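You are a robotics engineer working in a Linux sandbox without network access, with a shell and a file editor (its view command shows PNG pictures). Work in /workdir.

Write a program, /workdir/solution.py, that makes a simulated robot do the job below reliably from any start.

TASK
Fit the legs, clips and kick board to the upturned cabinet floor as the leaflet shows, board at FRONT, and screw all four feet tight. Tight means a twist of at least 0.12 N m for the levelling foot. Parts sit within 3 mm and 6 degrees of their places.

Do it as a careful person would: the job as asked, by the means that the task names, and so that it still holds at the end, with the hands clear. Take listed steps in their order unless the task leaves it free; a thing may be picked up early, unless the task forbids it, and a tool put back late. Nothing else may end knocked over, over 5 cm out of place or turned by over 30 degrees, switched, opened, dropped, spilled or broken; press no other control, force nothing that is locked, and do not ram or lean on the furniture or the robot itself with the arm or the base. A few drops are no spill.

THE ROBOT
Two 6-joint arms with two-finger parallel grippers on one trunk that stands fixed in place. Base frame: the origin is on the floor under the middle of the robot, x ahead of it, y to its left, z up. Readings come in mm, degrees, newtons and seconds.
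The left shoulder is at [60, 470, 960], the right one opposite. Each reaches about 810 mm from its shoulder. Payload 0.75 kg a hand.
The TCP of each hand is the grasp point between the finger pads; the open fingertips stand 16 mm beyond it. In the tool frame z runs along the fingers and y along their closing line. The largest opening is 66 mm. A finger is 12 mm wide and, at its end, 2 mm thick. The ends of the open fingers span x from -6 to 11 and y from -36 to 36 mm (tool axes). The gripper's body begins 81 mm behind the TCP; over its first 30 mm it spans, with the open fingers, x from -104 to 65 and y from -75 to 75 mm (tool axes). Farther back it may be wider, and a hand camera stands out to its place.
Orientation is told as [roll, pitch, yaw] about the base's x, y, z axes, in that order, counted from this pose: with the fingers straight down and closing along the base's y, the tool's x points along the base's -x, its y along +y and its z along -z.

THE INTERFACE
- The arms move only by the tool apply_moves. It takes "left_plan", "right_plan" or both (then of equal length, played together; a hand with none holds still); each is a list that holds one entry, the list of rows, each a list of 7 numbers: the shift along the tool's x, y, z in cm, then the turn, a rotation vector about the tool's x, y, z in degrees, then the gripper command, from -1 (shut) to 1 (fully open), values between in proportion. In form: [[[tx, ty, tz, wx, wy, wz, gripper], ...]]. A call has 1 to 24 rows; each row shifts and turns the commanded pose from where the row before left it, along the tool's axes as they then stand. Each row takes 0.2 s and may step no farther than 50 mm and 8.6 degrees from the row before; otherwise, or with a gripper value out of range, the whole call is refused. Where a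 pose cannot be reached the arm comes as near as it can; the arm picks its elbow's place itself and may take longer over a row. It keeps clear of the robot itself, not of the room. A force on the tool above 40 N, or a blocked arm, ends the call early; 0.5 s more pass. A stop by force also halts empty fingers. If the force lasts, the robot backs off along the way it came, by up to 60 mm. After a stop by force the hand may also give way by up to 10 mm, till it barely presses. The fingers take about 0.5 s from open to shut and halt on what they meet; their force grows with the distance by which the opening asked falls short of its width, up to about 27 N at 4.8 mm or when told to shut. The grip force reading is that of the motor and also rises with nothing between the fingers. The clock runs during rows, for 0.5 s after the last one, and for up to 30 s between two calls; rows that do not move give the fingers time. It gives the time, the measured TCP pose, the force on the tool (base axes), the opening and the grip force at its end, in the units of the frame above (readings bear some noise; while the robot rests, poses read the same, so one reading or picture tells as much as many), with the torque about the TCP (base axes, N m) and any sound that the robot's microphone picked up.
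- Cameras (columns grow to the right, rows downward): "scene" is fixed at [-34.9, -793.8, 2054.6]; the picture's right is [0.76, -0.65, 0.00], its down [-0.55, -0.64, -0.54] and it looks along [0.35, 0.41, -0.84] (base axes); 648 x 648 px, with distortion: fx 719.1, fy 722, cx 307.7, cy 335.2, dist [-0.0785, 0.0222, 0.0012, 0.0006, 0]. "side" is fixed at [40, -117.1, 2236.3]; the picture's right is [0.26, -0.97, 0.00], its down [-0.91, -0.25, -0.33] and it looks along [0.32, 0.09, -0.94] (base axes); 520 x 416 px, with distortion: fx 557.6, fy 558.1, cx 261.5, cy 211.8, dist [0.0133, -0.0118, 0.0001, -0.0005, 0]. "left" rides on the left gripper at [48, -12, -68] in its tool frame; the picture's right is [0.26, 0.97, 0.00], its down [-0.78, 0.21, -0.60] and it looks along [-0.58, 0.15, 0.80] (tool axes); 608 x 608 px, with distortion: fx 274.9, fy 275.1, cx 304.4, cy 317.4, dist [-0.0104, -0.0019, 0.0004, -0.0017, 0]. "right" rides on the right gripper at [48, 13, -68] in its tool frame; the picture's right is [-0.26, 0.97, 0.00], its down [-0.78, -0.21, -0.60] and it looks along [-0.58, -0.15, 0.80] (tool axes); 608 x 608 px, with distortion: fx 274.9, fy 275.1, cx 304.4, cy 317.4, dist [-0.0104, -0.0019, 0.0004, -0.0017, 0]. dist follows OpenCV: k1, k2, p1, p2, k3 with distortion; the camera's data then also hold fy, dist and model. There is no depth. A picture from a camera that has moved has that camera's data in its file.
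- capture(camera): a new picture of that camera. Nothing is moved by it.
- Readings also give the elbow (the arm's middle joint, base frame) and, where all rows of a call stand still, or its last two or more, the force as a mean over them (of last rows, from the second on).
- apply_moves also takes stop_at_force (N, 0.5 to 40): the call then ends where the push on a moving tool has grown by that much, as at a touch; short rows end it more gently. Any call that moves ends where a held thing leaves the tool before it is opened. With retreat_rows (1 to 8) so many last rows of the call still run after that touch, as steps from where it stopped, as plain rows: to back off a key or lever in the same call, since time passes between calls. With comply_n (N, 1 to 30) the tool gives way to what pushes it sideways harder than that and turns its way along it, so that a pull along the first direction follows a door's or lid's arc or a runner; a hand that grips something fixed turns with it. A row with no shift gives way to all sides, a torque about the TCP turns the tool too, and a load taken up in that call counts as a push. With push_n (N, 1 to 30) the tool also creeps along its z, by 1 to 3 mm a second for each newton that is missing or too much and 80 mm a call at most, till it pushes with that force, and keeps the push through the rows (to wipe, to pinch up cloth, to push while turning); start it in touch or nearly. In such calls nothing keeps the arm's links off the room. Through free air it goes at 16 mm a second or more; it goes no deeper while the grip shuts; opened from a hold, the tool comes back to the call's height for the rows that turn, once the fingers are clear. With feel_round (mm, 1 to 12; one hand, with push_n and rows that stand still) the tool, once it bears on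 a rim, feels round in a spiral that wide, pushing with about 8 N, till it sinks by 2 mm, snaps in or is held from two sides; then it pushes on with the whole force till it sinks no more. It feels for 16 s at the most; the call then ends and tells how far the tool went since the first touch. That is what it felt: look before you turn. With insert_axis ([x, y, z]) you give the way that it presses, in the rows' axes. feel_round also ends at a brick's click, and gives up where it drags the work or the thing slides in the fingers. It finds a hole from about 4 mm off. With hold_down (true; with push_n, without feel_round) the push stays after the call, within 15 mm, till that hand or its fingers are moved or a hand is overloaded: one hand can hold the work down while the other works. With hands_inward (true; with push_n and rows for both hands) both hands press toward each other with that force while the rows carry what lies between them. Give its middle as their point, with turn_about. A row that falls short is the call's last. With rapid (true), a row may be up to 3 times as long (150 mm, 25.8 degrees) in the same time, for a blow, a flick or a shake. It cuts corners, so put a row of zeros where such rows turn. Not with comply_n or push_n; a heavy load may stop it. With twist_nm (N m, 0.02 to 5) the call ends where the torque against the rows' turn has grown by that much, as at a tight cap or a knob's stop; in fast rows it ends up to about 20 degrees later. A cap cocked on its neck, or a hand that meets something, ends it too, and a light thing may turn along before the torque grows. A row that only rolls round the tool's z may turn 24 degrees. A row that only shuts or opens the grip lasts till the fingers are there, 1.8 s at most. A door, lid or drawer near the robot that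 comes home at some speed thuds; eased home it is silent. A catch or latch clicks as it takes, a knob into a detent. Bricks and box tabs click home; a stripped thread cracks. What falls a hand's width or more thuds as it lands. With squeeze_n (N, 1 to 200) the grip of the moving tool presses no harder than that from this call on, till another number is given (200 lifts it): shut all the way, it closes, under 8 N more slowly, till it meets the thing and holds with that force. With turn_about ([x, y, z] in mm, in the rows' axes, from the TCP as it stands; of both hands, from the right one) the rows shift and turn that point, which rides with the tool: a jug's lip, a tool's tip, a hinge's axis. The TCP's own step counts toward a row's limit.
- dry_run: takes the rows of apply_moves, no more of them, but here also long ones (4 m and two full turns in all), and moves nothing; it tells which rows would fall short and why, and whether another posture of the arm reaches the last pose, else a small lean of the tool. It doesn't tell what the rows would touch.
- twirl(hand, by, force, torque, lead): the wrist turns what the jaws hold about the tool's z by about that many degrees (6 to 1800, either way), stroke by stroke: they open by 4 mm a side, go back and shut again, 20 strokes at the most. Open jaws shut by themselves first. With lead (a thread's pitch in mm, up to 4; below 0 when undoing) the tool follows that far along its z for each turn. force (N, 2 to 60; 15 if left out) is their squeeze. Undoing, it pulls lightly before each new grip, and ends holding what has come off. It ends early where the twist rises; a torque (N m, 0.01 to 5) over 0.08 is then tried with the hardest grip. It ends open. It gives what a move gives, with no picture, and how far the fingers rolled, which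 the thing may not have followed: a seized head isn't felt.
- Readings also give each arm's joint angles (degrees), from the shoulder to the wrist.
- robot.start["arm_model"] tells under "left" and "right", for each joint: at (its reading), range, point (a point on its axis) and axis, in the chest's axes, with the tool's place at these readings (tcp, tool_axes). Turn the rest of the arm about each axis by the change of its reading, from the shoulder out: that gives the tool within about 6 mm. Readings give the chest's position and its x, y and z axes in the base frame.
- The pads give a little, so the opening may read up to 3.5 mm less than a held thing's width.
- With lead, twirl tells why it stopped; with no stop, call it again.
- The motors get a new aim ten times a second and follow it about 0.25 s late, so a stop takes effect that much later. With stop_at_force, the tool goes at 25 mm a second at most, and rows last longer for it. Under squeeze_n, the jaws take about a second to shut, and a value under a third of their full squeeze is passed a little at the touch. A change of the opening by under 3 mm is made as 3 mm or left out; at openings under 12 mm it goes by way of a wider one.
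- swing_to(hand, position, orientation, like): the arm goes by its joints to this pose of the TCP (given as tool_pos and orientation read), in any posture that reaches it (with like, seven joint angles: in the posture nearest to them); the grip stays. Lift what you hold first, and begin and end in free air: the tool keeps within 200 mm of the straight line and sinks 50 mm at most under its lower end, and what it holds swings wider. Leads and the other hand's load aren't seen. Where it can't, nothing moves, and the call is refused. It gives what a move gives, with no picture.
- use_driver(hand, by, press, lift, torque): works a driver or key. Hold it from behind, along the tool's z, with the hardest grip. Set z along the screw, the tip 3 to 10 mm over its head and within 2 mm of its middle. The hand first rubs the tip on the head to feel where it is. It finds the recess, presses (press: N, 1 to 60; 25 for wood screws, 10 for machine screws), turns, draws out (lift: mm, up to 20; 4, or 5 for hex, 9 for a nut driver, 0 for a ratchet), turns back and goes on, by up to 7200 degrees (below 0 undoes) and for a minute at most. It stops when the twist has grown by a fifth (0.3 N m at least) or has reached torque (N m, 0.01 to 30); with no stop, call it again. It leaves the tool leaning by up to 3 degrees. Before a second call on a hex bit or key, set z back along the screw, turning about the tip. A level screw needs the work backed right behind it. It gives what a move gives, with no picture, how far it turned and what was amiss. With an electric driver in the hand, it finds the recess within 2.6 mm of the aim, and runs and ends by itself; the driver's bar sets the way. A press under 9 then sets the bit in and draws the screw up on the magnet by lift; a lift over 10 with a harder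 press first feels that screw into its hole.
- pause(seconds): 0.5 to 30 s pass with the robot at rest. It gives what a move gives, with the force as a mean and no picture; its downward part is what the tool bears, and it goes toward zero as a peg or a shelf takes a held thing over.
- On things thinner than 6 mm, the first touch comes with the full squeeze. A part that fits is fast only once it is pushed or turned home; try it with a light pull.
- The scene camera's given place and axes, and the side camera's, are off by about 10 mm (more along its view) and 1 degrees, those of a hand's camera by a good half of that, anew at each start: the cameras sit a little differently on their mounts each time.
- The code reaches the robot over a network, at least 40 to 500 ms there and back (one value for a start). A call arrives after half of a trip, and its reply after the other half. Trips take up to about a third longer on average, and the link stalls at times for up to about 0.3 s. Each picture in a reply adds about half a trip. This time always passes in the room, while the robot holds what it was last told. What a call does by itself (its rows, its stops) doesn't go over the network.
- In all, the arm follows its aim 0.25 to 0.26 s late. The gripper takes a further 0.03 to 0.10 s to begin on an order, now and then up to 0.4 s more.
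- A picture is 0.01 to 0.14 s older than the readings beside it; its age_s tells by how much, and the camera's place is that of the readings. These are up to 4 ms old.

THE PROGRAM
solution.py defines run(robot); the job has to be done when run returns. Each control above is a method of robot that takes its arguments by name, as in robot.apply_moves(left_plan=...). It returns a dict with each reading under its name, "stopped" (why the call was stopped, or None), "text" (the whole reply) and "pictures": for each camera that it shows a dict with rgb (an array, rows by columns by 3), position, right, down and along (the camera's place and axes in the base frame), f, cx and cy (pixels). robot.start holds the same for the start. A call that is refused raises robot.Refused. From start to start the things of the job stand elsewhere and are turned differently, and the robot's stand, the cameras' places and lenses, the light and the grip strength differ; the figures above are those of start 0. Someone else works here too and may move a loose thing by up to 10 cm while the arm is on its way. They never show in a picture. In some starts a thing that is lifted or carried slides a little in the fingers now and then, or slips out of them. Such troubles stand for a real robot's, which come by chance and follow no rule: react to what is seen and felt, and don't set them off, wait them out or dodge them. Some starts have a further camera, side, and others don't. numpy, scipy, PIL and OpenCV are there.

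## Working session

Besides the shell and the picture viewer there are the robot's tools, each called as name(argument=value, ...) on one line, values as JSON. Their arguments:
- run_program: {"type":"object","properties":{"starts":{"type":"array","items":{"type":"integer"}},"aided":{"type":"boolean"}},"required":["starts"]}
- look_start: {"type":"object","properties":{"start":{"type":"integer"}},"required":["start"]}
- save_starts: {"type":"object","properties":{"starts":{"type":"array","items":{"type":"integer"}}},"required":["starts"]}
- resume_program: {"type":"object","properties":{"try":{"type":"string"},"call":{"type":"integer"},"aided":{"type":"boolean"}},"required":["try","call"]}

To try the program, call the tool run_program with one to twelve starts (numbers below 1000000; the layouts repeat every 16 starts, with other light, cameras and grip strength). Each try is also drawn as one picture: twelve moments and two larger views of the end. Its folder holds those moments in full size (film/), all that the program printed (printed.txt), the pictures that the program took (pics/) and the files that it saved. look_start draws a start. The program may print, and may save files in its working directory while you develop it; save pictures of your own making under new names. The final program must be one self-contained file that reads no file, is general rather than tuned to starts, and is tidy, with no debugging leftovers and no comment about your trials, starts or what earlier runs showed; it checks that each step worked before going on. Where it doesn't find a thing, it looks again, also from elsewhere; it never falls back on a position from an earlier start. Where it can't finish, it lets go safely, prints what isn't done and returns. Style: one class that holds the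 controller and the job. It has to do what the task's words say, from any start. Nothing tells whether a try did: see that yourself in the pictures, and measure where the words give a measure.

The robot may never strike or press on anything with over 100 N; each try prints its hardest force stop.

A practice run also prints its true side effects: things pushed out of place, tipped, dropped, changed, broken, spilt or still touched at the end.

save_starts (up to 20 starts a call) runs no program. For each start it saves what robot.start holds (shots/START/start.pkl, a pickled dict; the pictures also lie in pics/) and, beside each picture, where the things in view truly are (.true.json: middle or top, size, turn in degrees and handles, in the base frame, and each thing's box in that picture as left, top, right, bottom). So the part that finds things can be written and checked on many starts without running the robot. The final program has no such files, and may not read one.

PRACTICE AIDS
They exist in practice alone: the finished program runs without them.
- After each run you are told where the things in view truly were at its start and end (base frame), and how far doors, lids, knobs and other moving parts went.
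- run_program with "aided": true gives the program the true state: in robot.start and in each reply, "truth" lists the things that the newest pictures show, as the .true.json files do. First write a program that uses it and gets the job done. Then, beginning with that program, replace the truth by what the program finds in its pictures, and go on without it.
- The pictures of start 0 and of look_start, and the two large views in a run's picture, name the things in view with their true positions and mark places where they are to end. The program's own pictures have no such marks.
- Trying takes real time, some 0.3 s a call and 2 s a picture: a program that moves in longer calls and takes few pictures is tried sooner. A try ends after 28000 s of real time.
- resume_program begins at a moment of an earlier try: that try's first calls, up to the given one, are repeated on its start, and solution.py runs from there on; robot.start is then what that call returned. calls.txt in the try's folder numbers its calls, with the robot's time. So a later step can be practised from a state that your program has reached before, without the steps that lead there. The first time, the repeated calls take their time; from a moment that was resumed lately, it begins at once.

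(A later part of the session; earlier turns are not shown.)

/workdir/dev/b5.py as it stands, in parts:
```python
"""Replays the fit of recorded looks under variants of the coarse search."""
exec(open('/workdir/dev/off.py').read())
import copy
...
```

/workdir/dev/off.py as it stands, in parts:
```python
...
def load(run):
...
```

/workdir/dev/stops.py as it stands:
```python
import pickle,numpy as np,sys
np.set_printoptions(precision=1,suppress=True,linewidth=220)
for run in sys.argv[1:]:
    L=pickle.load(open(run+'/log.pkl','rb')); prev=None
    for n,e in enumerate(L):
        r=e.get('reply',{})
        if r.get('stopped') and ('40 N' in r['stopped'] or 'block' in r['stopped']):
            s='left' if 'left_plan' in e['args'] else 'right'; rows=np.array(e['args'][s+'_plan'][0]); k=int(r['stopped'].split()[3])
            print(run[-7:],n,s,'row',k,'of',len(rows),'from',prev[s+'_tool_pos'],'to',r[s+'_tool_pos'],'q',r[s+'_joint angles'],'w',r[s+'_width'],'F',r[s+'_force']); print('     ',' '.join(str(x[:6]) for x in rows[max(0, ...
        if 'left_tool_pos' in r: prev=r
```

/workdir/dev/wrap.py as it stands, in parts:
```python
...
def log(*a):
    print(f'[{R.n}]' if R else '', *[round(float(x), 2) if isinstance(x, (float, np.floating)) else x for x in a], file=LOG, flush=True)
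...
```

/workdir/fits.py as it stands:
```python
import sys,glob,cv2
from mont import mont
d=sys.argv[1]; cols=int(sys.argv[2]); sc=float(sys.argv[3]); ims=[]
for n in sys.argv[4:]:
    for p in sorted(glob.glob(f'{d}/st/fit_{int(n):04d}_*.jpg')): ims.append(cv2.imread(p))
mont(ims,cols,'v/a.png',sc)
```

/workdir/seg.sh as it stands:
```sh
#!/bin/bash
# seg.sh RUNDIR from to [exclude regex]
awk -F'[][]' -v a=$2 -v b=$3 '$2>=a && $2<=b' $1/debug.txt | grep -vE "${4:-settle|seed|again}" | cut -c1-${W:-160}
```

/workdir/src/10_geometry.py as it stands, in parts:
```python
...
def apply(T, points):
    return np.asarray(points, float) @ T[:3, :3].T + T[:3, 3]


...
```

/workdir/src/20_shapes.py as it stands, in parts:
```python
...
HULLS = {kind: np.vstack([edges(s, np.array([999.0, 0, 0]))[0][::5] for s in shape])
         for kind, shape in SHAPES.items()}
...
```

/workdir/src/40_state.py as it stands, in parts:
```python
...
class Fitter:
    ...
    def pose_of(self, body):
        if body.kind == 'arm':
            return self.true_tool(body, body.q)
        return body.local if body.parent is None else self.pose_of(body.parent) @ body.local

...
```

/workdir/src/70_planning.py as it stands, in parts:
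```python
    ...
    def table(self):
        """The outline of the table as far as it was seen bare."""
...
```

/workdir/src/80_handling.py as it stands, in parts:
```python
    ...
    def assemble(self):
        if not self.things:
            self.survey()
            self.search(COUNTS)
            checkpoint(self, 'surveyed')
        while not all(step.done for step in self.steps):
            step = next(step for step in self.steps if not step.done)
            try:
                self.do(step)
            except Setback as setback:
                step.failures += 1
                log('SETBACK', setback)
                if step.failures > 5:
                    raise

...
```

```bash
cd /workdir && W=170 ./seg.sh runs/023_start59 150 230 "seed|settle"
```

```text
[151]   look 151 left 0.4s cl2:0.93/187 bo3:0.74/42
[156]    width 39.5 32.8
[158]     again rest 6.75 0.6 1.0 0.58
[158]   look 158 left 1.5s cl2H:0.90/153 bo3:0.65/23 re4:0.60/30
[158]        in hand [   6.55    0.06   18.29  -73.67 -154.72    7.06]
[158]    like 2.27
[161]   look 161 left 1.3s pa0:0.99/144 cl2H:0.95/130 fo5:0.89/65 fo6:0.77/56 le8:0.59/41 le9:0.46/41 fo11:0.92/133 fo12:0.81/26
[161]        in hand [   6.5     0.04   18.26  -74.01 -155.02    6.66]
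[163]    pressed [ 0.82 -0.18  0.33] [5.4, -11.0, 10.0]
[165] !! heard thud, thud
[167]     again clip 14.25 -54.6 -54.6 0.03
[167]   look 167 left 5.5s pa0:0.98/176 cl2:0.02/95? fo5:1.00/61 fo6:0.82/60 le8:0.29/66 le9:0.31/36 fo11:0.92/133 fo12:0.80/41
[167] plan front right clip [438.95 277.02 750.01] left 11.0 tilt 15.0 z 20.82 [-105.     -0.     18.      0.     -0.    -10.67]
[169]   look 169 left 1.6s cl1:0.88/205 cl2:0.02/0? bo3:0.97/29 re4:0.88/242
[169]    approach [ 0.2  -0.3   0.01 -0.02  0.01  0.03] 8.06
[172]     again board 15.15 -7.0 -5.4 0.54
[172]   look 172 left 1.5s cl1:0.91/199 cl2:0.02/0? bo3:0.53/101 re4:0.86/243
[176]    width 38.6 32.5
[178]     again board 13.05 5.8 3.8 0.63
[178]   look 178 left 1.5s cl1H:0.92/165 cl2:0.02/0? bo3:0.67/87 re4:0.87/240
[178]        in hand [   7.59    0.04   18.5   -43.34 -159.82    5.58]
[178]    like 2.22
[180]     again clip 6.75 -17.0 -17.0 0.03
[180]   look 180 left 4.9s pa0:0.95/203 cl1H:0.91/137 cl2:0.03/31? fo5:0.81/122 le8:0.53/62 fo12:0.98/81
[180]        in hand [   7.61    0.03   18.42  -43.57 -160.1     5.4 ]
[183]    pressed [1.48 0.05 0.55] [6.5, -9.2, 7.2]
[187]     again clip 6.75 -21.0 -21.0 0.0
[187]   look 187 left 5.5s pa0:0.96/216 cl1:0.90/189 cl2:0.00/33? fo5:0.92/121 fo6:0.87/45 le8:0.64/56 le9:0.82/22 fo12:0.95/121
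[187] plan front right clip [422.44 -24.39 767.95] right 2.58 tilt 10.0 z 20.63 None
[190]   look 190 right 1.9s pa0:0.97/259 cl1:0.90/184 cl2:0.00/0? bo3:0.93/122 re4:0.87/79 le7:0.97/34 le10:0.56/55
[190]    approach [ 0.16  0.2   0.03  0.03 -0.    0.02] 8.73
[193]   look 193 right 2.5s pa0:0.93/175 cl1:0.92/172 cl2:0.00/16? bo3:0.89/150 re4:0.86/85 le7:0.80/35 le10:0.65/79
[198]    width 39.5 33.0
[200]   look 200 right 1.1s pa0:0.93/212 cl1H:0.90/135 cl2:0.00/0? bo3:0.85/123 re4:0.90/86 le10:0.64/77
[200]        in hand [   5.55   -0.08   18.22   73.24 -155.77   -5.89]
[200]    like 1.24
[200] CHECKPOINT held_front_right_clip call 200 time 485.7
[202]     again clip 13.0 30.6 31.6 0.84
[202]     again clip 8.1 -31.4 -31.4 0.02
[202]   look 202 right 7.4s pa0:0.98/332 cl1H:0.84/130 cl2:0.04/54?? bo3:0.85/46 re4:0.86/36 fo5:0.87/83 fo6:0.91/85 le9:0.76/21 le10:0.84/51
[202]        in hand [   5.55   -0.1    18.22   73.48 -155.9    -5.7 ]
[204]     again clip 12.8 30.2 30.2 0.83
[204]     again clip -1 -26.4 -22.2 0.0
[204]     again clip 6.75 -26.4 -26.4 0.02
[204]   look 204 right 10.1s pa0:0.98/326 cl1H:0.84/128 cl2:0.00/44??? bo3:0.85/39 re4:0.95/38 fo5:0.86/81 fo6:0.84/89 le9:0.81/27 le10:0.88/42
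[204]        in hand [   5.57   -0.1    18.19   73.51 -155.87   -5.65]
[208]    pressed [ 1.58 -2.8   0.15] [3.4, 2.1, 4.9]
[210]     again clip -1 -12.6 -12.6 0.0
[210]   look 210 right 5.2s pa0:0.99/257 cl1H:0.96/105 cl2:0.00/20??? bo3:0.79/33 re4:0.86/35 fo5:0.87/52 fo6:0.83/64 le9:0.76/38 le10:0.90/40
[210]        in hand [   5.63   -0.1    18.21   73.42 -155.68   -5.79]
[211]    pressed [ 1.31 -1.91  0.13] [0.7, 1.3, 4.7]
[213]    pressed [0.92 0.29 0.21] [4.2, 2.8, 11.2]
[217]   look 217 right 2.0s pa0:0.99/224 cl1:0.82/108 cl2:0.00/0??? re4:0.82/67 fo5:0.72/18 fo6:0.81/54 le9:0.82/78 le10:1.00/38
[217]    offset front right clip [-0.35 -0.81  0.77  0.65 -0.51 -0.19] 0.82 108
[217] CHECKPOINT front_right_clip call 217 time 535.1
[217] search ['clip']
[219]     again clip -1 -72.8 -67.6 0.16
[219]     again clip 19.95 -72.8 -72.8 0.05
[219]   look 219 right 7.8s pa0:0.98/464 cl1:0.98/94 bo2:1.00/22 fo4:0.92/108 fo5:0.92/86 le7:1.00/88 le8:0.94/63 fo11:0.91/57
[219] search ['clip']
[221]   look 221 right 2.1s pa0:0.98/441 cl1:0.89/108 bo2:1.00/23 re3:0.82/95 fo4:0.94/110 fo5:0.92/105 le6:0.91/76 le7:0.97/95 le8:0.85/65 fo10:0.96/114 fo11:0.96/45
[221] search ['clip']
[223]     again foot 11.85 2.0 1.2 0.63
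[223]   look 223 right 2.0s pa0:0.80/321 cl1:0.90/87 bo2:0.97/94 fo4:0.98/106 fo5:0.62/79 le7:0.90/80 le8:0.98/50 le9:0.84/87 fo10:0.85/60
[223] search ['clip']
[225]   look 225 right 1.2s pa0:0.96/407 cl1:0.85/92 re3:0.79/42 fo4:0.92/106 fo5:0.73/70 le6:0.87/45 le7:0.96/68 le8:0.85/27 fo10:0.93/99
[225] SETBACK no clip can be brought to its place
[227] search ['clip']
[229]   look 229 right 1.5s pa0:0.98/466 cl1:0.98/94 bo2:0.82/38 fo4:0.95/102 fo5:0.92/78 le7:0.94/87 le8:0.89/64 fo11:0.93/56
[229] search ['clip']
```

```bash
cd /workdir && W=170 ./seg.sh runs/023_start59 140 168 "seed" | grep -v look; python3 - <<'E'
import pickle, numpy as np
np.set_printoptions(precision=1, suppress=True, linewidth=200)
L = pickle.load(open('runs/023_start59/log.pkl','rb'))
for n in range(156, 168):
    e = L[n]; r = e.get('reply', {})
    print(n, e['name'], r.get('time'), r.get('left_tool_pos'), r.get('left_orientation'), r.get('left_width'), r.get('left_force'), r.get('heard'), len(e['args'].get('left_plan', [[]])[0]))
    if e['name'] == 'capture': print('    ', [(t['centre'], t['yaw'], t['tilt']) for t in r['truth'] if 'clip' in t['name'] or 'panel' in t['name']])
E
python3 fits.py runs/023_start59 3 0.7 158 161 167
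```

```text
[140]    pressed [ 0.75 -1.    0.31] [0.1, 1.6, 4.6]
[141]    pressed [0.55 0.34 0.2 ] [-5.3, -5.9, 12.7]
[145]    offset front right leg [-0.18  0.23  0.25  0.04  0.79  0.27] 0.91 69
[145] CHECKPOINT front_right_leg call 145 time 338.0
[145] plan front right clip [580.22 317.73 750.  ] left 10.15 tilt 10.0 z 20.63 [-185.  -20.    0.    0.    0.    0.]
[148]    approach [-0.07  0.11  0.01  0.    0.01  0.32] 8.69
[148]    settle [ 1.36 -0.31  0.2 ] [0. 0. 0. 0. 0. 0.]
[151]    settle [2.03 3.97 0.51] [0. 0. 0. 0. 0. 0.]
[152]    settle [ 1.97 -1.83  0.38] [0. 0. 0. 0. 0. 0.]
[153]    settle [ 1.8  -2.28  0.43] [ 0.72 -0.67  0.91 -0.11 -0.15  0.01]
[154]    settle [ 1.04 -0.25  0.21] [ 1.48 -1.14  2.06 -0.14 -0.36 -0.05]
[155]    settle [ 0.93 -1.14  0.23] [ 0.96 -1.13  2.18 -0.13 -0.3  -0.14]
[156]    width 39.5 32.8
[158]     again rest 6.75 0.6 1.0 0.58
[158]        in hand [   6.55    0.06   18.29  -73.67 -154.72    7.06]
[158]    like 2.27
[161]        in hand [   6.5     0.04   18.26  -74.01 -155.02    6.66]
[161]    settle [ 4.13 11.65  0.58] [0. 0. 0. 0. 0. 0.]
[162]    settle [ 1.65 -3.78  0.75] [0. 0. 0. 0. 0. 0.]
[163]    pressed [ 0.82 -0.18  0.33] [5.4, -11.0, 10.0]
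[165] !! heard thud, thud
[167]     again clip 14.25 -54.6 -54.6 0.03
[167] plan front right clip [438.95 277.02 750.01] left 11.0 tilt 15.0 z 20.82 [-105.     -0.     18.      0.     -0.    -10.67]
156 apply_moves 370.6 [572.4, 321.6, 769.9] [4.6, -9.6, -30.3] 39.5 [-5.3, 2.7, 0.6] None 3
157 apply_moves 372.0 [573.3, 321.1, 783.2] [4.5, -9.8, -30.2] 39.5 [2.9, -1.9, -2.1] None 4
158 capture None None None None None None 0
     [([520.0, -8.0, 769.0], -86.0, 0), ([419.0, 286.0, 757.0], -97.0, 0), ([561.0, 320.0, 771.0], -59.0, 1)]
159 apply_moves 379.7 [338.6, -43.2, 789.3] [4.5, -10.1, -57.5] 39.5 [2.9, -4.6, 5.1] None 24
160 apply_moves 380.7 [338.9, -43.3, 788.3] [4.8, -10.2, -57.5] 39.5 [2.0, -3.3, -1.7] None 2
161 capture None None None None None None 0
     [([520.0, -8.0, 769.0], -86.0, 0), ([419.0, 286.0, 757.0], -97.0, 0), ([326.0, -37.0, 777.0], -86.0, 0)]
162 apply_moves 384.2 [338.2, -45.2, 773.0] [4.3, -9.2, -57.5] 39.5 [-4.6, 11.0, -2.2] None 6
163 apply_moves 385.9 [338.9, -46.6, 768.7] [4.6, -9.9, -57.7] 39.5 [5.4, -11.0, 10.0] None 5
164 apply_moves 386.9 [338.6, -46.6, 768.7] [4.6, -9.9, -57.7] 39.5 [5.5, -11.9, -1.1] None 2
165 apply_moves 388.3 [338.4, -46.8, 768.9] [4.4, -9.9, -57.7] 57.7 [-2.6, 5.0, -1.5] thud, thud 3
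166 apply_moves 390.0 [337.8, -46.1, 800.0] [4.3, -9.9, -57.6] 57.7 [0.5, -1.5, -2.1] None 5
167 capture None None None None None None 0
     [([520.0, -8.0, 769.0], -86.0, 0), ([419.0, 286.0, 757.0], -97.0, 0), ([319.0, -38.0, 7.0], 81.0, 0)]
```

View /workdir/v/a.png

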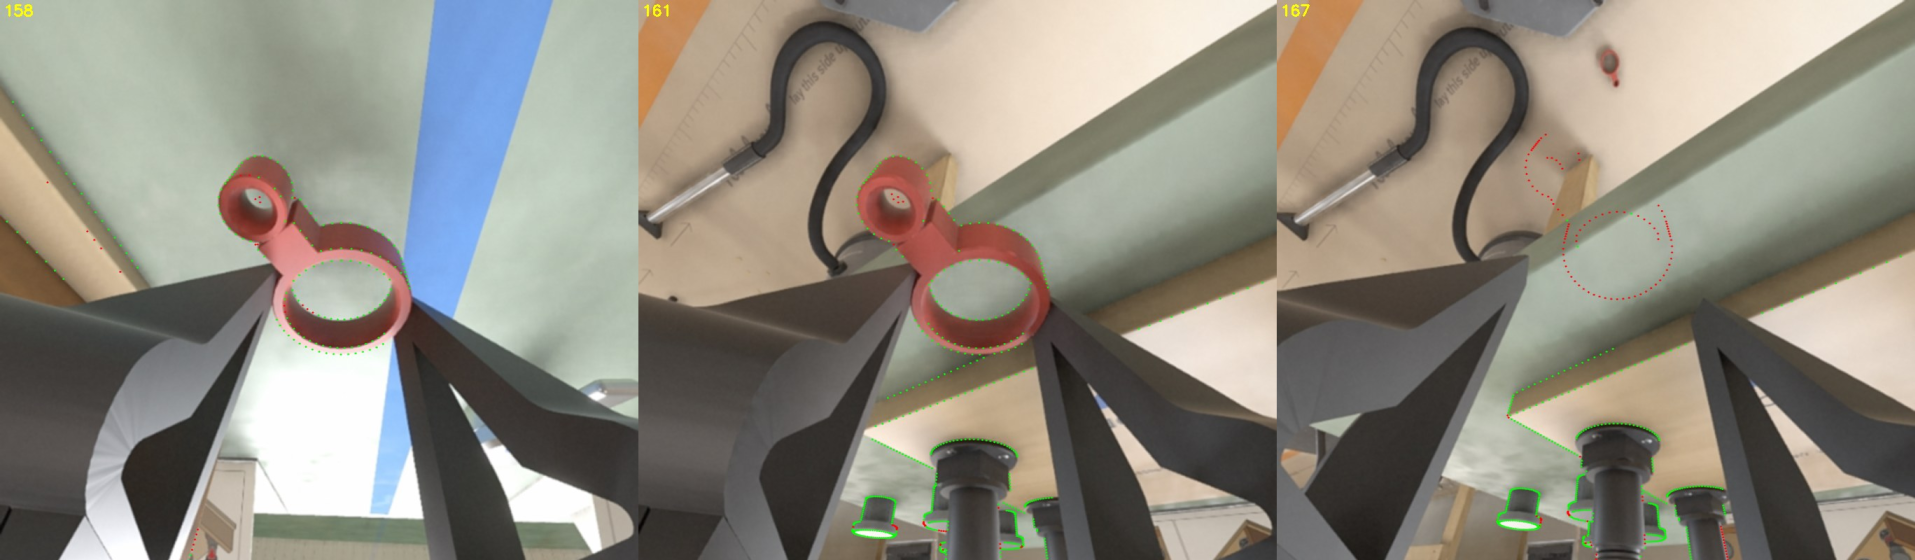

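```bash
cd /workdir && cat > dev/tab.py <<'E'
exec(open('/workdir/dev/off.py').read())
out = []
for run in sys.argv[1:]:
    cps = sorted(glob.glob(run + '/cp_*'))
    row = []
    for name in ('surveyed', 'front_right_leg'):
        p = [c for c in cps if c.endswith(name + '.pkl') and 'held' not in c]
        if not p: continue
        f = Fitter.__new__(Fitter); f.__dict__.update(pickle.load(open(p[0], 'rb'))[1])
        im = np.dstack([f.bare * 120] * 3).astype(np.uint8); poly = f.table()
        px = lambda P: np.round(np.c_[(P[:, 1] + 700) / 3, (P[:, 0] - 200) / 3]).astype(np.int32)
        cv2.polylines(im, [px(poly[:, 0])], True, (0, 255, 0))
        for t in f.things: 
            cv2.polylines(im, [px(cv2.convexHull(apply(f.pose_of(t), HULLS[t.kind])[:, :2].astype(np.float32))[:, 0])], True, (0, 128, 255))
        front = [min([x for x in range(200, 500, 2) if cv2.pointPolygonTest(poly, (x, y), False) > 0] or [0]) for y in (-300, -150, 0, 150, 300)]
        print(run[-2:], name, front, f.pose_of(f.panel)[:2, 3])
        cv2.putText(im, run[-2:] + name[:4], (3, 15), 0, 0.5, (255, 255, 255)); row.append(im)
    out.append(np.hstack(row + row[:2 - len(row)]))
cv2.imwrite('v/a.png', np.vstack([np.hstack(out[i:i + 2]) for i in range(0, len(out), 2)]))
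E
python3 dev/tab.py runs/023_start5[4-9] runs/023_start6[0-5]; ls shots/11/pics; python3 - <<'E'
import json
for n in range(16):
    d = json.load(open(f'/workdir/shots/{n}/pics/000_scene.true.json')) if n else None
    if d: print(n, [k for k in d if k != 'things'], [(t['name'], t['centre'], t['size']) for t in d['things'] if 'table' in t['name'] or 'bench' in t['name']]); break
E
```

```text
54 surveyed [330, 328, 328, 330, 334] [531.18  -7.62]
54 front_right_leg [330, 328, 328, 330, 334] [530.63  -8.4 ]
55 surveyed [324, 322, 324, 328, 336] [559.78 -10.54]
55 front_right_leg [324, 322, 324, 328, 336] [559.14 -12.08]
56 surveyed [332, 310, 312, 318, 324] [571.99   6.06]
56 front_right_leg [332, 310, 312, 318, 324] [571.24   5.73]
57 surveyed [324, 324, 324, 324, 326] [557.72 -11.44]
57 front_right_leg [324, 324, 324, 324, 326] [557.48 -13.34]
58 surveyed [330, 330, 330, 332, 334] [540.01  42.62]
58 front_right_leg [330, 330, 330, 332, 334] [540.16  42.45]
59 surveyed [320, 306, 316, 326, 336] [525.57 -17.77]
59 front_right_leg [320, 306, 316, 326, 336] [526.05 -17.76]
60 surveyed [322, 322, 322, 322, 344] [530.77 -13.24]
60 front_right_leg [322, 322, 322, 322, 344] [529.79 -11.93]
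61 surveyed [326, 322, 322, 322, 328] [506.27  -9.46]
61 front_right_leg [326, 322, 320, 318, 324] [506.65  -8.73]
62 surveyed [380, 364, 352, 354, 358] [592.08 -53.82]
62 front_right_leg [380, 364, 352, 354, 358] [591.56 -54.76]
63 surveyed [332, 328, 326, 322, 318] [491.73  11.26]
63 front_right_leg [332, 328, 326, 322, 318] [491.3   10.23]
64 surveyed [330, 330, 330, 330, 334] [557.73 -24.72]
64 front_right_leg [330, 330, 330, 330, 334] [556.86 -25.6 ]
65 surveyed [0, 312, 312, 318, 326] [577.23  84.69]
65 front_right_leg [0, 312, 310, 314, 318] [577.43  84.94]
000_left.json
000_left.png
000_left.true.json
000_right.json
000_right.png
000_right.true.json
000_scene.json
000_scene.png
000_scene.true.json
000_side.json
000_side.png
000_side.true.json
1 ['time_s'] []
```

View /workdir/v/a.png

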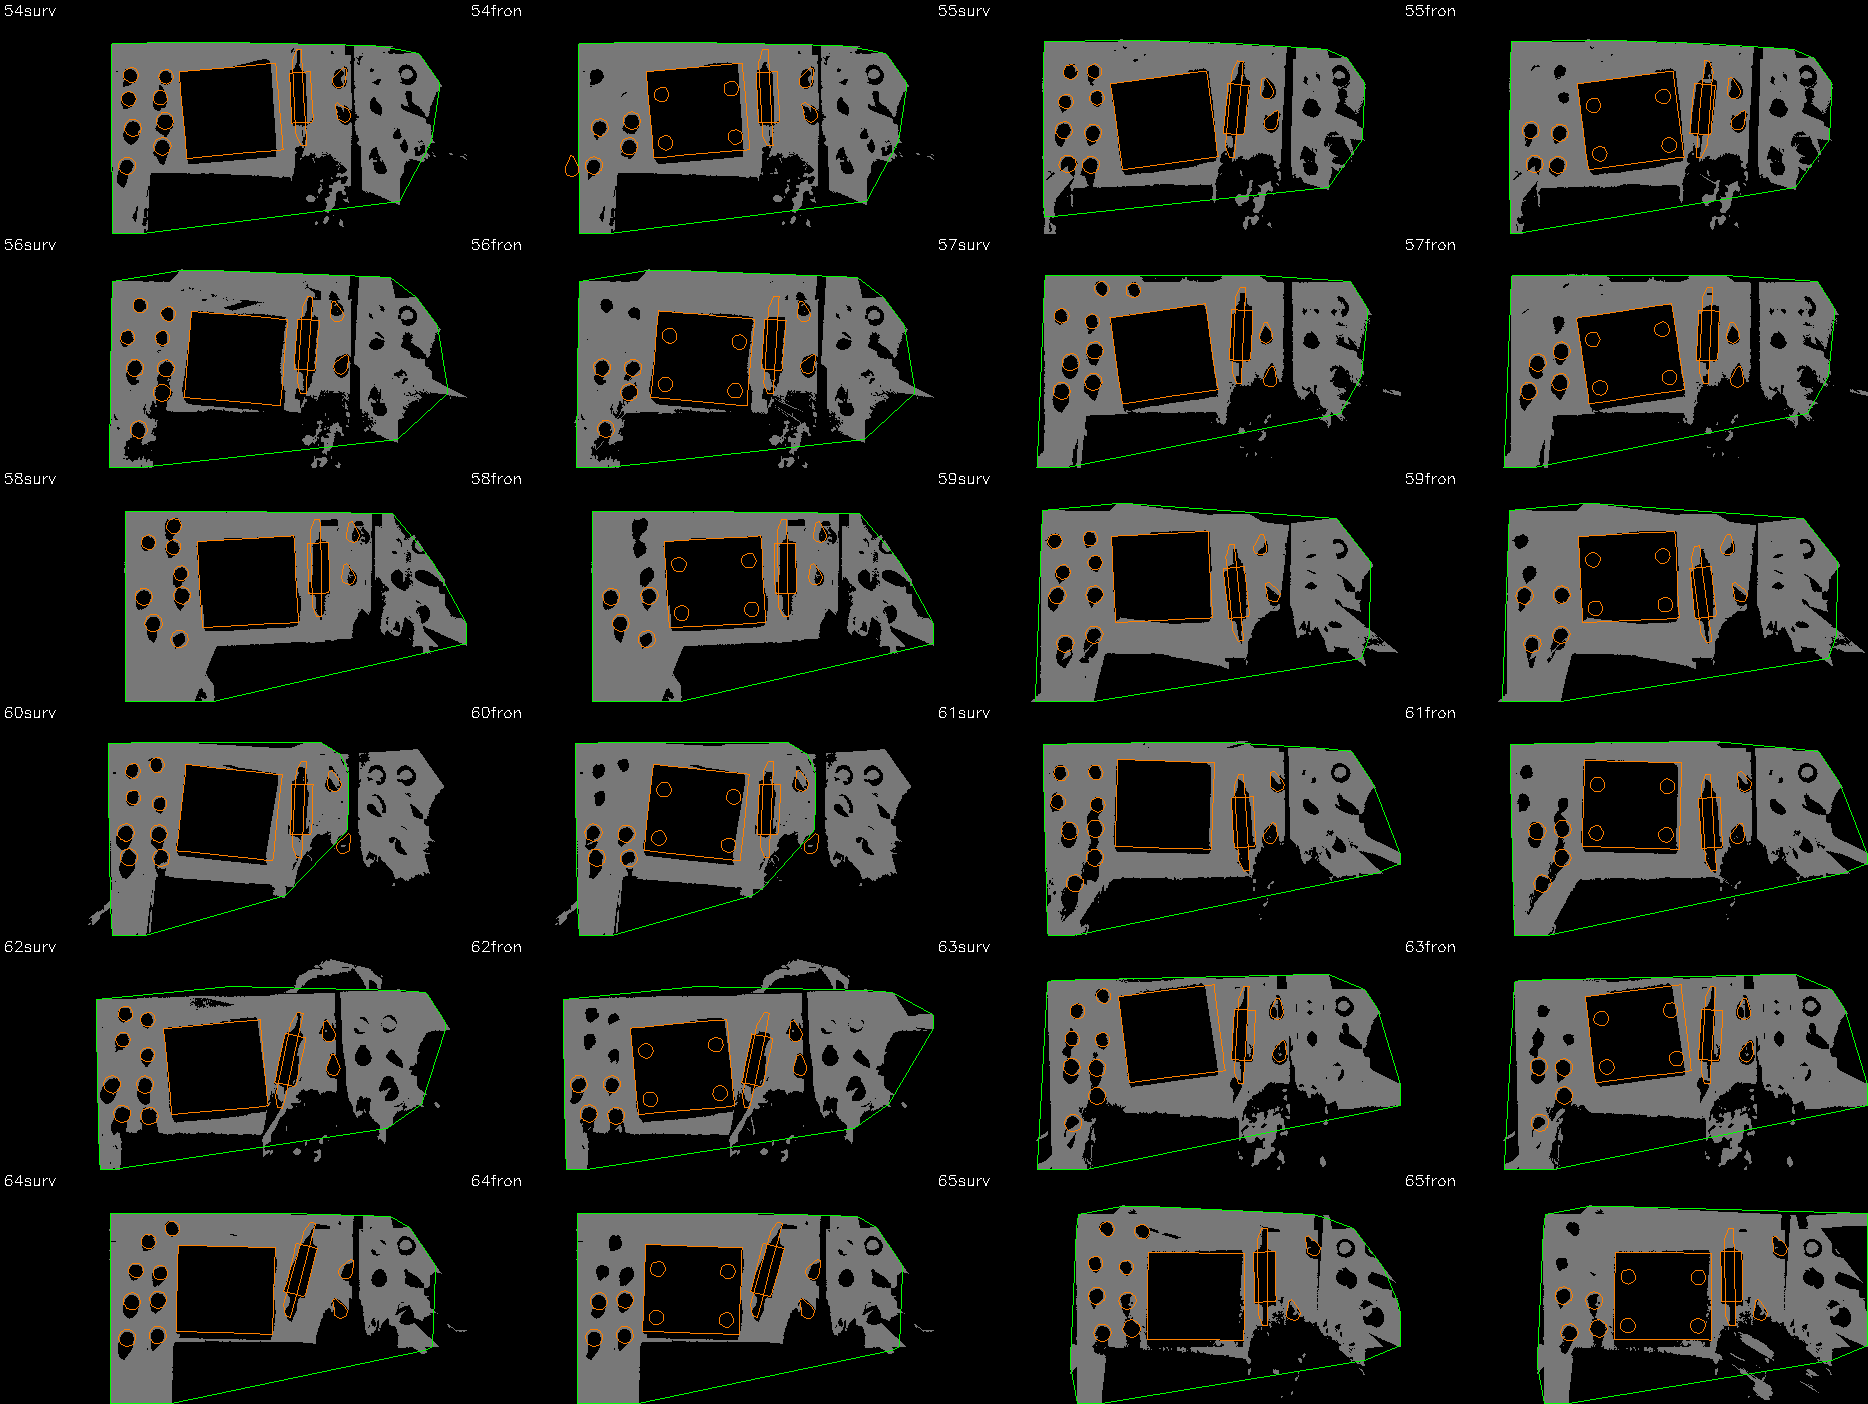

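```bash
cd /workdir && for s in 55 61 62 63; do echo == $s; grep -E "offset|SETBACK" runs/023_start$s/debug.txt | grep -E "clip|board|SETBACK" | cut -c1-110; done; python3 dev/stops.py runs/023_start60 runs/023_start57 runs/023_start54 runs/023_start56 runs/023_start63 | cut -c1-200; W=150 ./seg.sh runs/023_start60 222 256 "seed|settle|again|stopped"
```

```text
== 55
[210]    offset front right clip [ 0.39 -0.72  0.89  0.16 -1.01 -0.69] 0.87 99
[251]    offset front left clip [ 0.33 -0.11  1.04 -0.24 -0.93  0.1 ] 0.86 96
[305]    offset front right clip [ 0.4  -0.67  0.06  0.1  -0.05  0.19] 0.97 60
[305]    offset front left clip [ 0.32 -0.12  0.04  0.02 -0.33  0.78] 0.96 56
[305]    offset front board [ 1.14 -1.97  0.59  0.06  0.14 -0.09] 0.88 239
[305] SETBACK the front board does not sit right
[328]    offset front right clip [ 0.14 -0.81 -0.02 -0.07 -0.1  -0.89] 0.95 0
[328]    offset front left clip [ 0.15 -0.18  0.24 -0.25  0.45 -0.92] 0.92 73
[328]    offset front board [ 0.61 -0.21  0.93 -0.22  0.07  0.05] 0.73 216
[661] SETBACK something is in the way of the hand
[849]    offset front right clip [ 0.23 -0.46  0.1  -0.26 -0.25 -1.  ] 0.97 61
[849]    offset front left clip [ 0.31  0.21  0.21 -0.05 -0.13 -7.4 ] 0.73 62
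[849]    offset front board [ 1.35  0.48  0.18 -0.02  0.07 -0.01] 0.93 218
[873]    offset front right clip [ 0.15 -0.21  0.07 -0.32  0.01 -0.62] 0.87 92
[889]    offset front left clip [-0.77  0.35  0.53 -0.02 -0.57  0.87] 0.86 96
[927]    offset front right clip [-0.45 -0.44 -0.06 -0.1  -0.04  2.48] 0.95 62
[927]    offset front left clip [-0.69  0.34  0.01  0.2  -0.1  -3.31] 0.72 71
[927]    offset front board [ 0.41 -3.79  0.26 -0.06  0.04  0.04] 0.88 243
[927] SETBACK the front board does not sit right
[946]    offset front right clip [-0.63 -0.59 -0.05 -0.14 -0.03  2.62] 1.0 63
[946]    offset front left clip [-0.66  0.34  0.08  0.16  0.48  2.93] 0.86 59
[946]    offset front board [ 0.48 -2.87  0.32 -0.06  0.01 -0.05] 0.82 233
[946] SETBACK the front board does not sit right
[967]    offset front right clip [-0.55 -0.63 -0.01 -0.11  0.02  2.46] 1.0 59
[967]    offset front left clip [-0.41  0.4   0.11  0.19  0.49  2.9 ] 0.88 59
[967]    offset front board [ 1.4  -1.71  0.3  -0.06  0.09 -0.03] 0.84 234
[973]    offset front right clip [-0.46 -0.63  0.   -0.15 -0.01  2.71] 1.0 59
[973]    offset front left clip [-0.38  0.41  0.11  0.13  0.57  2.99] 0.93 56
[973]    offset front board [ 1.6  -1.69  0.07 -0.07 -0.05 -0.06] 0.86 227
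== 61
[192]    offset front right clip [-0.11  0.14  0.51  0.18  0.6  -0.29] 0.87 104
[229]    offset front left clip [-0.67 -0.26  0.95 -0.07 -1.44 -5.67] 0.89 110
[229] SETBACK the front left clip does not sit right
[246]    offset front left clip [-0.02 -0.26  1.14 -0.8  -0.93 -0.52] 0.85 115
[287]    offset front right clip [-0.18 -0.13  0.07  0.09  0.17 -0.42] 0.99 70
[287]    offset front left clip [-0.1  -0.18  0.16 -0.31 -0.27  0.19] 0.96 67
[287]    offset front board [ 0.5   0.12  0.17  0.02 -0.4  -0.07] 0.95 162
[737]    offset front right clip [-0.34 -0.66 -0.05  0.35 -0.   -0.09] 0.97 68
[737]    offset front left clip [-0.09 -0.2   0.14 -0.08 -0.14  1.23] 0.98 60
[737]    offset front board [-0.24  0.69  0.68  0.01  0.01 -0.15] 0.82 163
== 62
[214]    offset front right clip [ 0.62  0.07  0.77  0.76 -1.72  6.89] 0.87 108
[214] SETBACK the front right clip does not sit right
[229]    offset front right clip [-1.   -0.46  0.96  0.3   0.04  0.18] 0.86 117
[264]    offset front left clip [ 0.23 -0.3   0.25 -0.3  -0.6   0.41] 0.91 81
[319]    offset front right clip [ 0.24 -0.64  0.02  0.37  0.07 -0.12] 0.95 64
[319]    offset front left clip [-0.08 -0.11  0.14  0.05  0.07  0.94] 0.95 63
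[319]    offset front board [ 0.23 -1.68  0.29  0.07  0.13  0.33] 0.75 251
[829]    offset front right clip [ 0.21 -0.42  0.09  0.42 -0.6   1.83] 0.95 21
[829]    offset front left clip [ 0.56 -0.04  0.15 -0.01 -0.    2.48] 0.98 64
[829]    offset front board [ 2.04 -1.73  0.05  0.08 -0.16  0.04] 0.76 114
[847]    offset front right clip [ 0.19 -0.41  0.03  0.24 -0.2   1.82] 1.0 20
[847]    offset front left clip [ 0.6  -0.14  0.05  0.08  0.12  2.42] 0.98 63
[847]    offset front board [ 1.71 -2.25  0.22 -0.02 -0.04 -0.02] 0.75 113
[847] SETBACK the front board does not sit right
[869]    offset front right clip [-0.13 -0.38 -0.07  0.12 -0.12  0.6 ] 0.95 65
[869]    offset front left clip [ 0.29  0.07  0.03  0.13 -0.    1.31] 0.95 62
[869]    offset front board [ 0.25  0.18  0.28 -0.01  0.11 -0.04] 0.88 158
[875]    offset front right clip [-0.21 -0.38 -0.06  0.2   0.05  0.97] 0.97 65
[875]    offset front left clip [0.19 0.1  0.06 0.09 0.03 1.2 ] 0.93 58
[875]    offset front board [ 0.21  0.09  0.18  0.01  0.14 -0.08] 0.85 252
== 63
[206]    offset front right clip [-0.49 -0.27  0.99  0.18 -0.93 -0.46] 0.82 110
[239]    offset front left clip [ 0.35  0.05  0.88 -0.89 -1.07  0.37] 0.85 110
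[298]    offset front right clip [-0.39 -0.5   0.13 -0.31 -0.06  1.49] 0.97 62
[298]    offset front left clip [ 0.24 -0.01  0.08 -0.06  0.02  2.32] 0.97 66
[298]    offset front board [-0.45 -2.48  0.43  0.03  0.34  0.08] 0.78 255
[298] SETBACK the front board does not sit right
[318]    offset front right clip [-0.43 -0.56  0.18 -0.24  0.13  1.61] 0.95 64
[318]    offset front left clip [-0.01 -0.03  0.05 -0.22  0.36  2.02] 0.94 68
[318]    offset front board [-0.66 -1.07  0.43 -0.    0.25 -0.  ] 0.81 256
[721]    offset front right clip [-0.31 -1.05  0.07 -0.07  0.18  1.35] 0.97 65
[721]    offset front left clip [-0.1   0.02  0.15 -0.09  0.3   3.44] 0.94 63
[721]    offset front board [-0.28 -1.2   0.34  0.06  0.16 -0.06] 0.78 257
start60 237 left row 24 of 24 from [531.6, 199.8, 844.7] to [493.1, 109.0, 962.9] q [37.9, 50.5, 0.0, 28.6, 5.5, 101.0, 70.2] w 15.6 F [0.5, -1.7, 0.4]
      [ 0.6 -0.6  0.1  0.6 -0.2 -3.3] [ 0.7 -0.5  0.1  0.6 -0.1 -3.3] [ 0.7 -0.5  0.1  0.6 -0.1 -3.3]
start60 239 left row 9 of 24 from [492.7, 109.8, 956.2] to [470.4, 65.7, 964.0] q [42.5, 50.2, 0.0, 29.1, 5.9, 97.1, 93.5] w 15.6 F [-11.7, 8.9, -3.9]
      [ 0.9 -0.2  0.1  0.6  0.2 -3.3] [ 0.9 -0.1  0.1  0.6  0.2 -3.3] [ 0.9 -0.   0.1  0.5  0.3 -3.3]
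start60 241 left row 7 of 20 from [470.4, 66.3, 965.0] to [452.1, 37.4, 964.8] q [45.6, 49.4, 0.0, 30.5, 6.4, 93.8, 109.5] w 15.6 F [-12.6, 13.3, -6.2]
      [ 0.9  0.1  0.1  0.5  0.4 -3.3] [ 0.9  0.1  0.1  0.5  0.4 -3.3] [ 0.9  0.2  0.1  0.4  0.5 -3.3]
start60 243 left row 4 of 16 from [452.3, 37.9, 968.2] to [443.2, 27.2, 962.7] q [47.0, 48.9, 0.0, 32.0, 6.2, 92.2, 115.4] w 15.6 F [-15.6, 16.7, -8.3]
      [ 0.8  0.1 -0.6  0.9  0.5 -1.8] [ 0.9  0.2  0.1  0.4  0.5 -3.3] [ 0.9  0.3  0.1  0.4  0.5 -3.3]
start60 245 left row 5 of 15 from [443.0, 27.4, 964.9] to [435.0, 14.9, 961.8] q [48.3, 49.0, 0.0, 32.1, 6.5, 90.9, 121.8] w 15.6 F [4.2, -6.7, 2.0]
      [ 0.7  0.1 -0.5  0.7  0.7 -1.9] [ 0.8  0.4  0.1  0.3  0.6 -3.3] [ 0.8  0.4  0.1  0.3  0.6 -3.3]
start60 247 left row 7 of 13 from [434.4, 15.7, 958.8] to [421.1, -1.0, 959.3] q [50.2, 48.0, 0.0, 34.7, 6.9, 87.8, 130.6] w 15.6 F [2.5, -2.1, 1.0]
      [-0.2  0.1  1.   0.  -0.   0.2] [-0.2  0.1  1.   0.  -0.   0.2] [-0.2  0.1  1.   0.  -0.   0. ]
start60 249 left row 3 of 8 from [420.4, 0.1, 956.6] to [421.6, -1.3, 942.1] q [50.2, 47.6, 0.0, 38.7, 6.9, 84.3, 130.3] w 15.6 F [-15.6, 19.1, -7.0]
      [ 0.1 -0.   0.   1.2  1.   0.4] [-0.2  0.1  1.   0.  -0.   0. ] [-0.2  0.1  1.   0.  -0.   0. ]
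start57 235 left row 6 of 7 from [448.6, -28.9, 951.7] to [450.5, -32.5, 900.1] q [49.6, 55.5, 0.0, 32.7, 8.5, 75.8, -33.3] w 15.6 F [-22.4, 27.0, -7.0]
      [-0.3  0.1 -0.5 -1.5 -2.5  0.6] [0. 0. 0. 0. 0. 0.] [ 0.3  0.   0.7  0.3  0.6 -0.2]
start57 237 left row 2 of 2 from [450.0, -31.4, 895.9] to [449.8, -31.1, 886.9] q [49.6, 55.5, 0.0, 35.1, 8.4, 73.9, -33.6] w 15.6 F [-6.6, 7.8, -2.4]
      [0. 0. 0. 0. 0. 0.] [-0.2 -0.  -0.3 -0.7 -1.   0. ]
start57 244 left row 8 of 12 from [445.1, -28.6, 857.2] to [446.0, -29.9, 863.0] q [49.6, 54.8, 0.0, 41.1, 9.1, 68.9, -34.5] w 15.6 F [-8.2, 8.6, -2.0]
      [ 0.2 -0.3  0.6  0.1  0.2  0. ] [ 0.5 -0.2  1.1  0.5  0.8 -0.1] [ 0.5 -0.2  1.1  0.5  0.8 -0.1]
start57 246 left row 4 of 4 from [446.9, -30.6, 865.2] to [445.1, -32.2, 868.1] q [49.8, 54.3, 0.0, 41.2, 9.2, 68.5, -34.4] w 15.6 F [1.2, 0.2, 0.8]
      [0. 0. 0. 0. 0. 0.] [-0.4  0.2 -0.8 -0.5 -0.6  0.2] [-0.4  0.2 -0.8 -0.5 -0.6  0.2]
start54 228 left row 18 of 23 from [472.0, 82.6, 972.3] to [420.1, -28.0, 931.5] q [51.2, 53.1, 0.0, 30.9, 9.1, 84.5, -35.0] w 15.8 F [-2.8, 4.5, -3.9]
      [-0.2  0.1 -0.3 -1.3 -1.9  0.6] [ 0.4 -0.   1.2 -0.   0.  -0. ] [ 0.4 -0.   1.2 -0.   0.  -0. ]
start54 230 left row 3 of 7 from [419.7, -27.4, 928.4] to [419.4, -26.6, 919.9] q [51.2, 51.8, 0.0, 35.5, 9.1, 81.1, -35.3] w 15.8 F [-13.0, 16.4, -6.1]
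      [-0.2 -0.  -0.6 -1.  -1.5  0.2] [-0.2 -0.  -0.6 -1.  -1.5  0.2] [ 0.6 -0.1  1.7  0.5  0.8 -0.2]
start56 255 left row 19 of 20 from [485.8, 105.9, 960.7] to [448.8, 20.2, 905.1] q [45.9, 53.2, 0.0, 35.0, 9.9, 86.6, 129.2] w 15.6 F [-21.4, 21.7, -7.7]
      [-0.2 -0.   1.   0.   0.  -0.1] [0. 0. 0. 0. 0. 0.] [-0.2 -0.   0.6 -0.4 -0.5 -0.2]
start63 252 left row 23 of 24 from [502.8, 210.1, 844.8] to [427.2, -13.8, 932.2] q [55.9, 53.3, 0.0, 30.0, -9.4, 87.3, 53.4] w 15.7 F [-0.2, -0.3, 1.5]
      [-0.2 -0.2 -0.3  2.1 -1.5 -0.6] [ 0.2  0.   0.8 -0.   0.  -0.1] [ 0.2  0.   0.8 -0.   0.  -0.1]
[222]    pressed [ 1.06 -0.11  0.19] [10.2, -8.9, 14.8]
[226]   look 226 left 3.2s pa0:0.98/225 cl1:0.83/98 bo3:0.95/44 re4:0.92/97 le6:0.82/34 le7:0.83/76 fo9:0.87/90 fo10:0.86/28 fo11:0.74/53 fo12:0.95/75
[226]    offset front left clip [ 0.57  0.73  0.71 -0.15 -0.95  0.52] 0.83 98
[226] CHECKPOINT front_left_clip call 226 time 513.6
[226] plan front board [521.71 202.28 758.09] left 8.71 tilt 10.0 z 77.48 None
[228]   look 228 left 3.0s pa0:0.89/121 cl1:0.88/95 bo3:0.97/105 re4:0.87/136 le7:0.78/45
[228]    approach [-0.06 -0.13  0.    0.   -0.    0.02] 40.0
[232]   look 232 left 0.7s pa0:0.83/75 cl1:0.90/59 bo3:0.87/84 re4:0.72/89
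[234]    width 15.6 32.8
[236]   look 236 left 1.5s pa0:0.87/83 cl1:0.91/70 bo3H:0.84/56 re4:0.84/43
[236]        in hand [  -9.15   -0.61   76.3  -121.58  121.49  -10.74]
[236]    like 7.67
[236] CHECKPOINT held_front_board call 236 time 539.4
[252]   look 252 left 0.6s pa0:0.98/91 cl2:1.00/39 bo3H:0.87/62
[252]        in hand [  -8.88   -0.3    76.24 -121.78  121.62  -10.91]
[254]   look 254 left 0.3s pa0:1.00/75 bo3H:0.98/51
[254]        in hand [  -8.65   -0.22   76.28 -121.86  121.7   -10.87]
```

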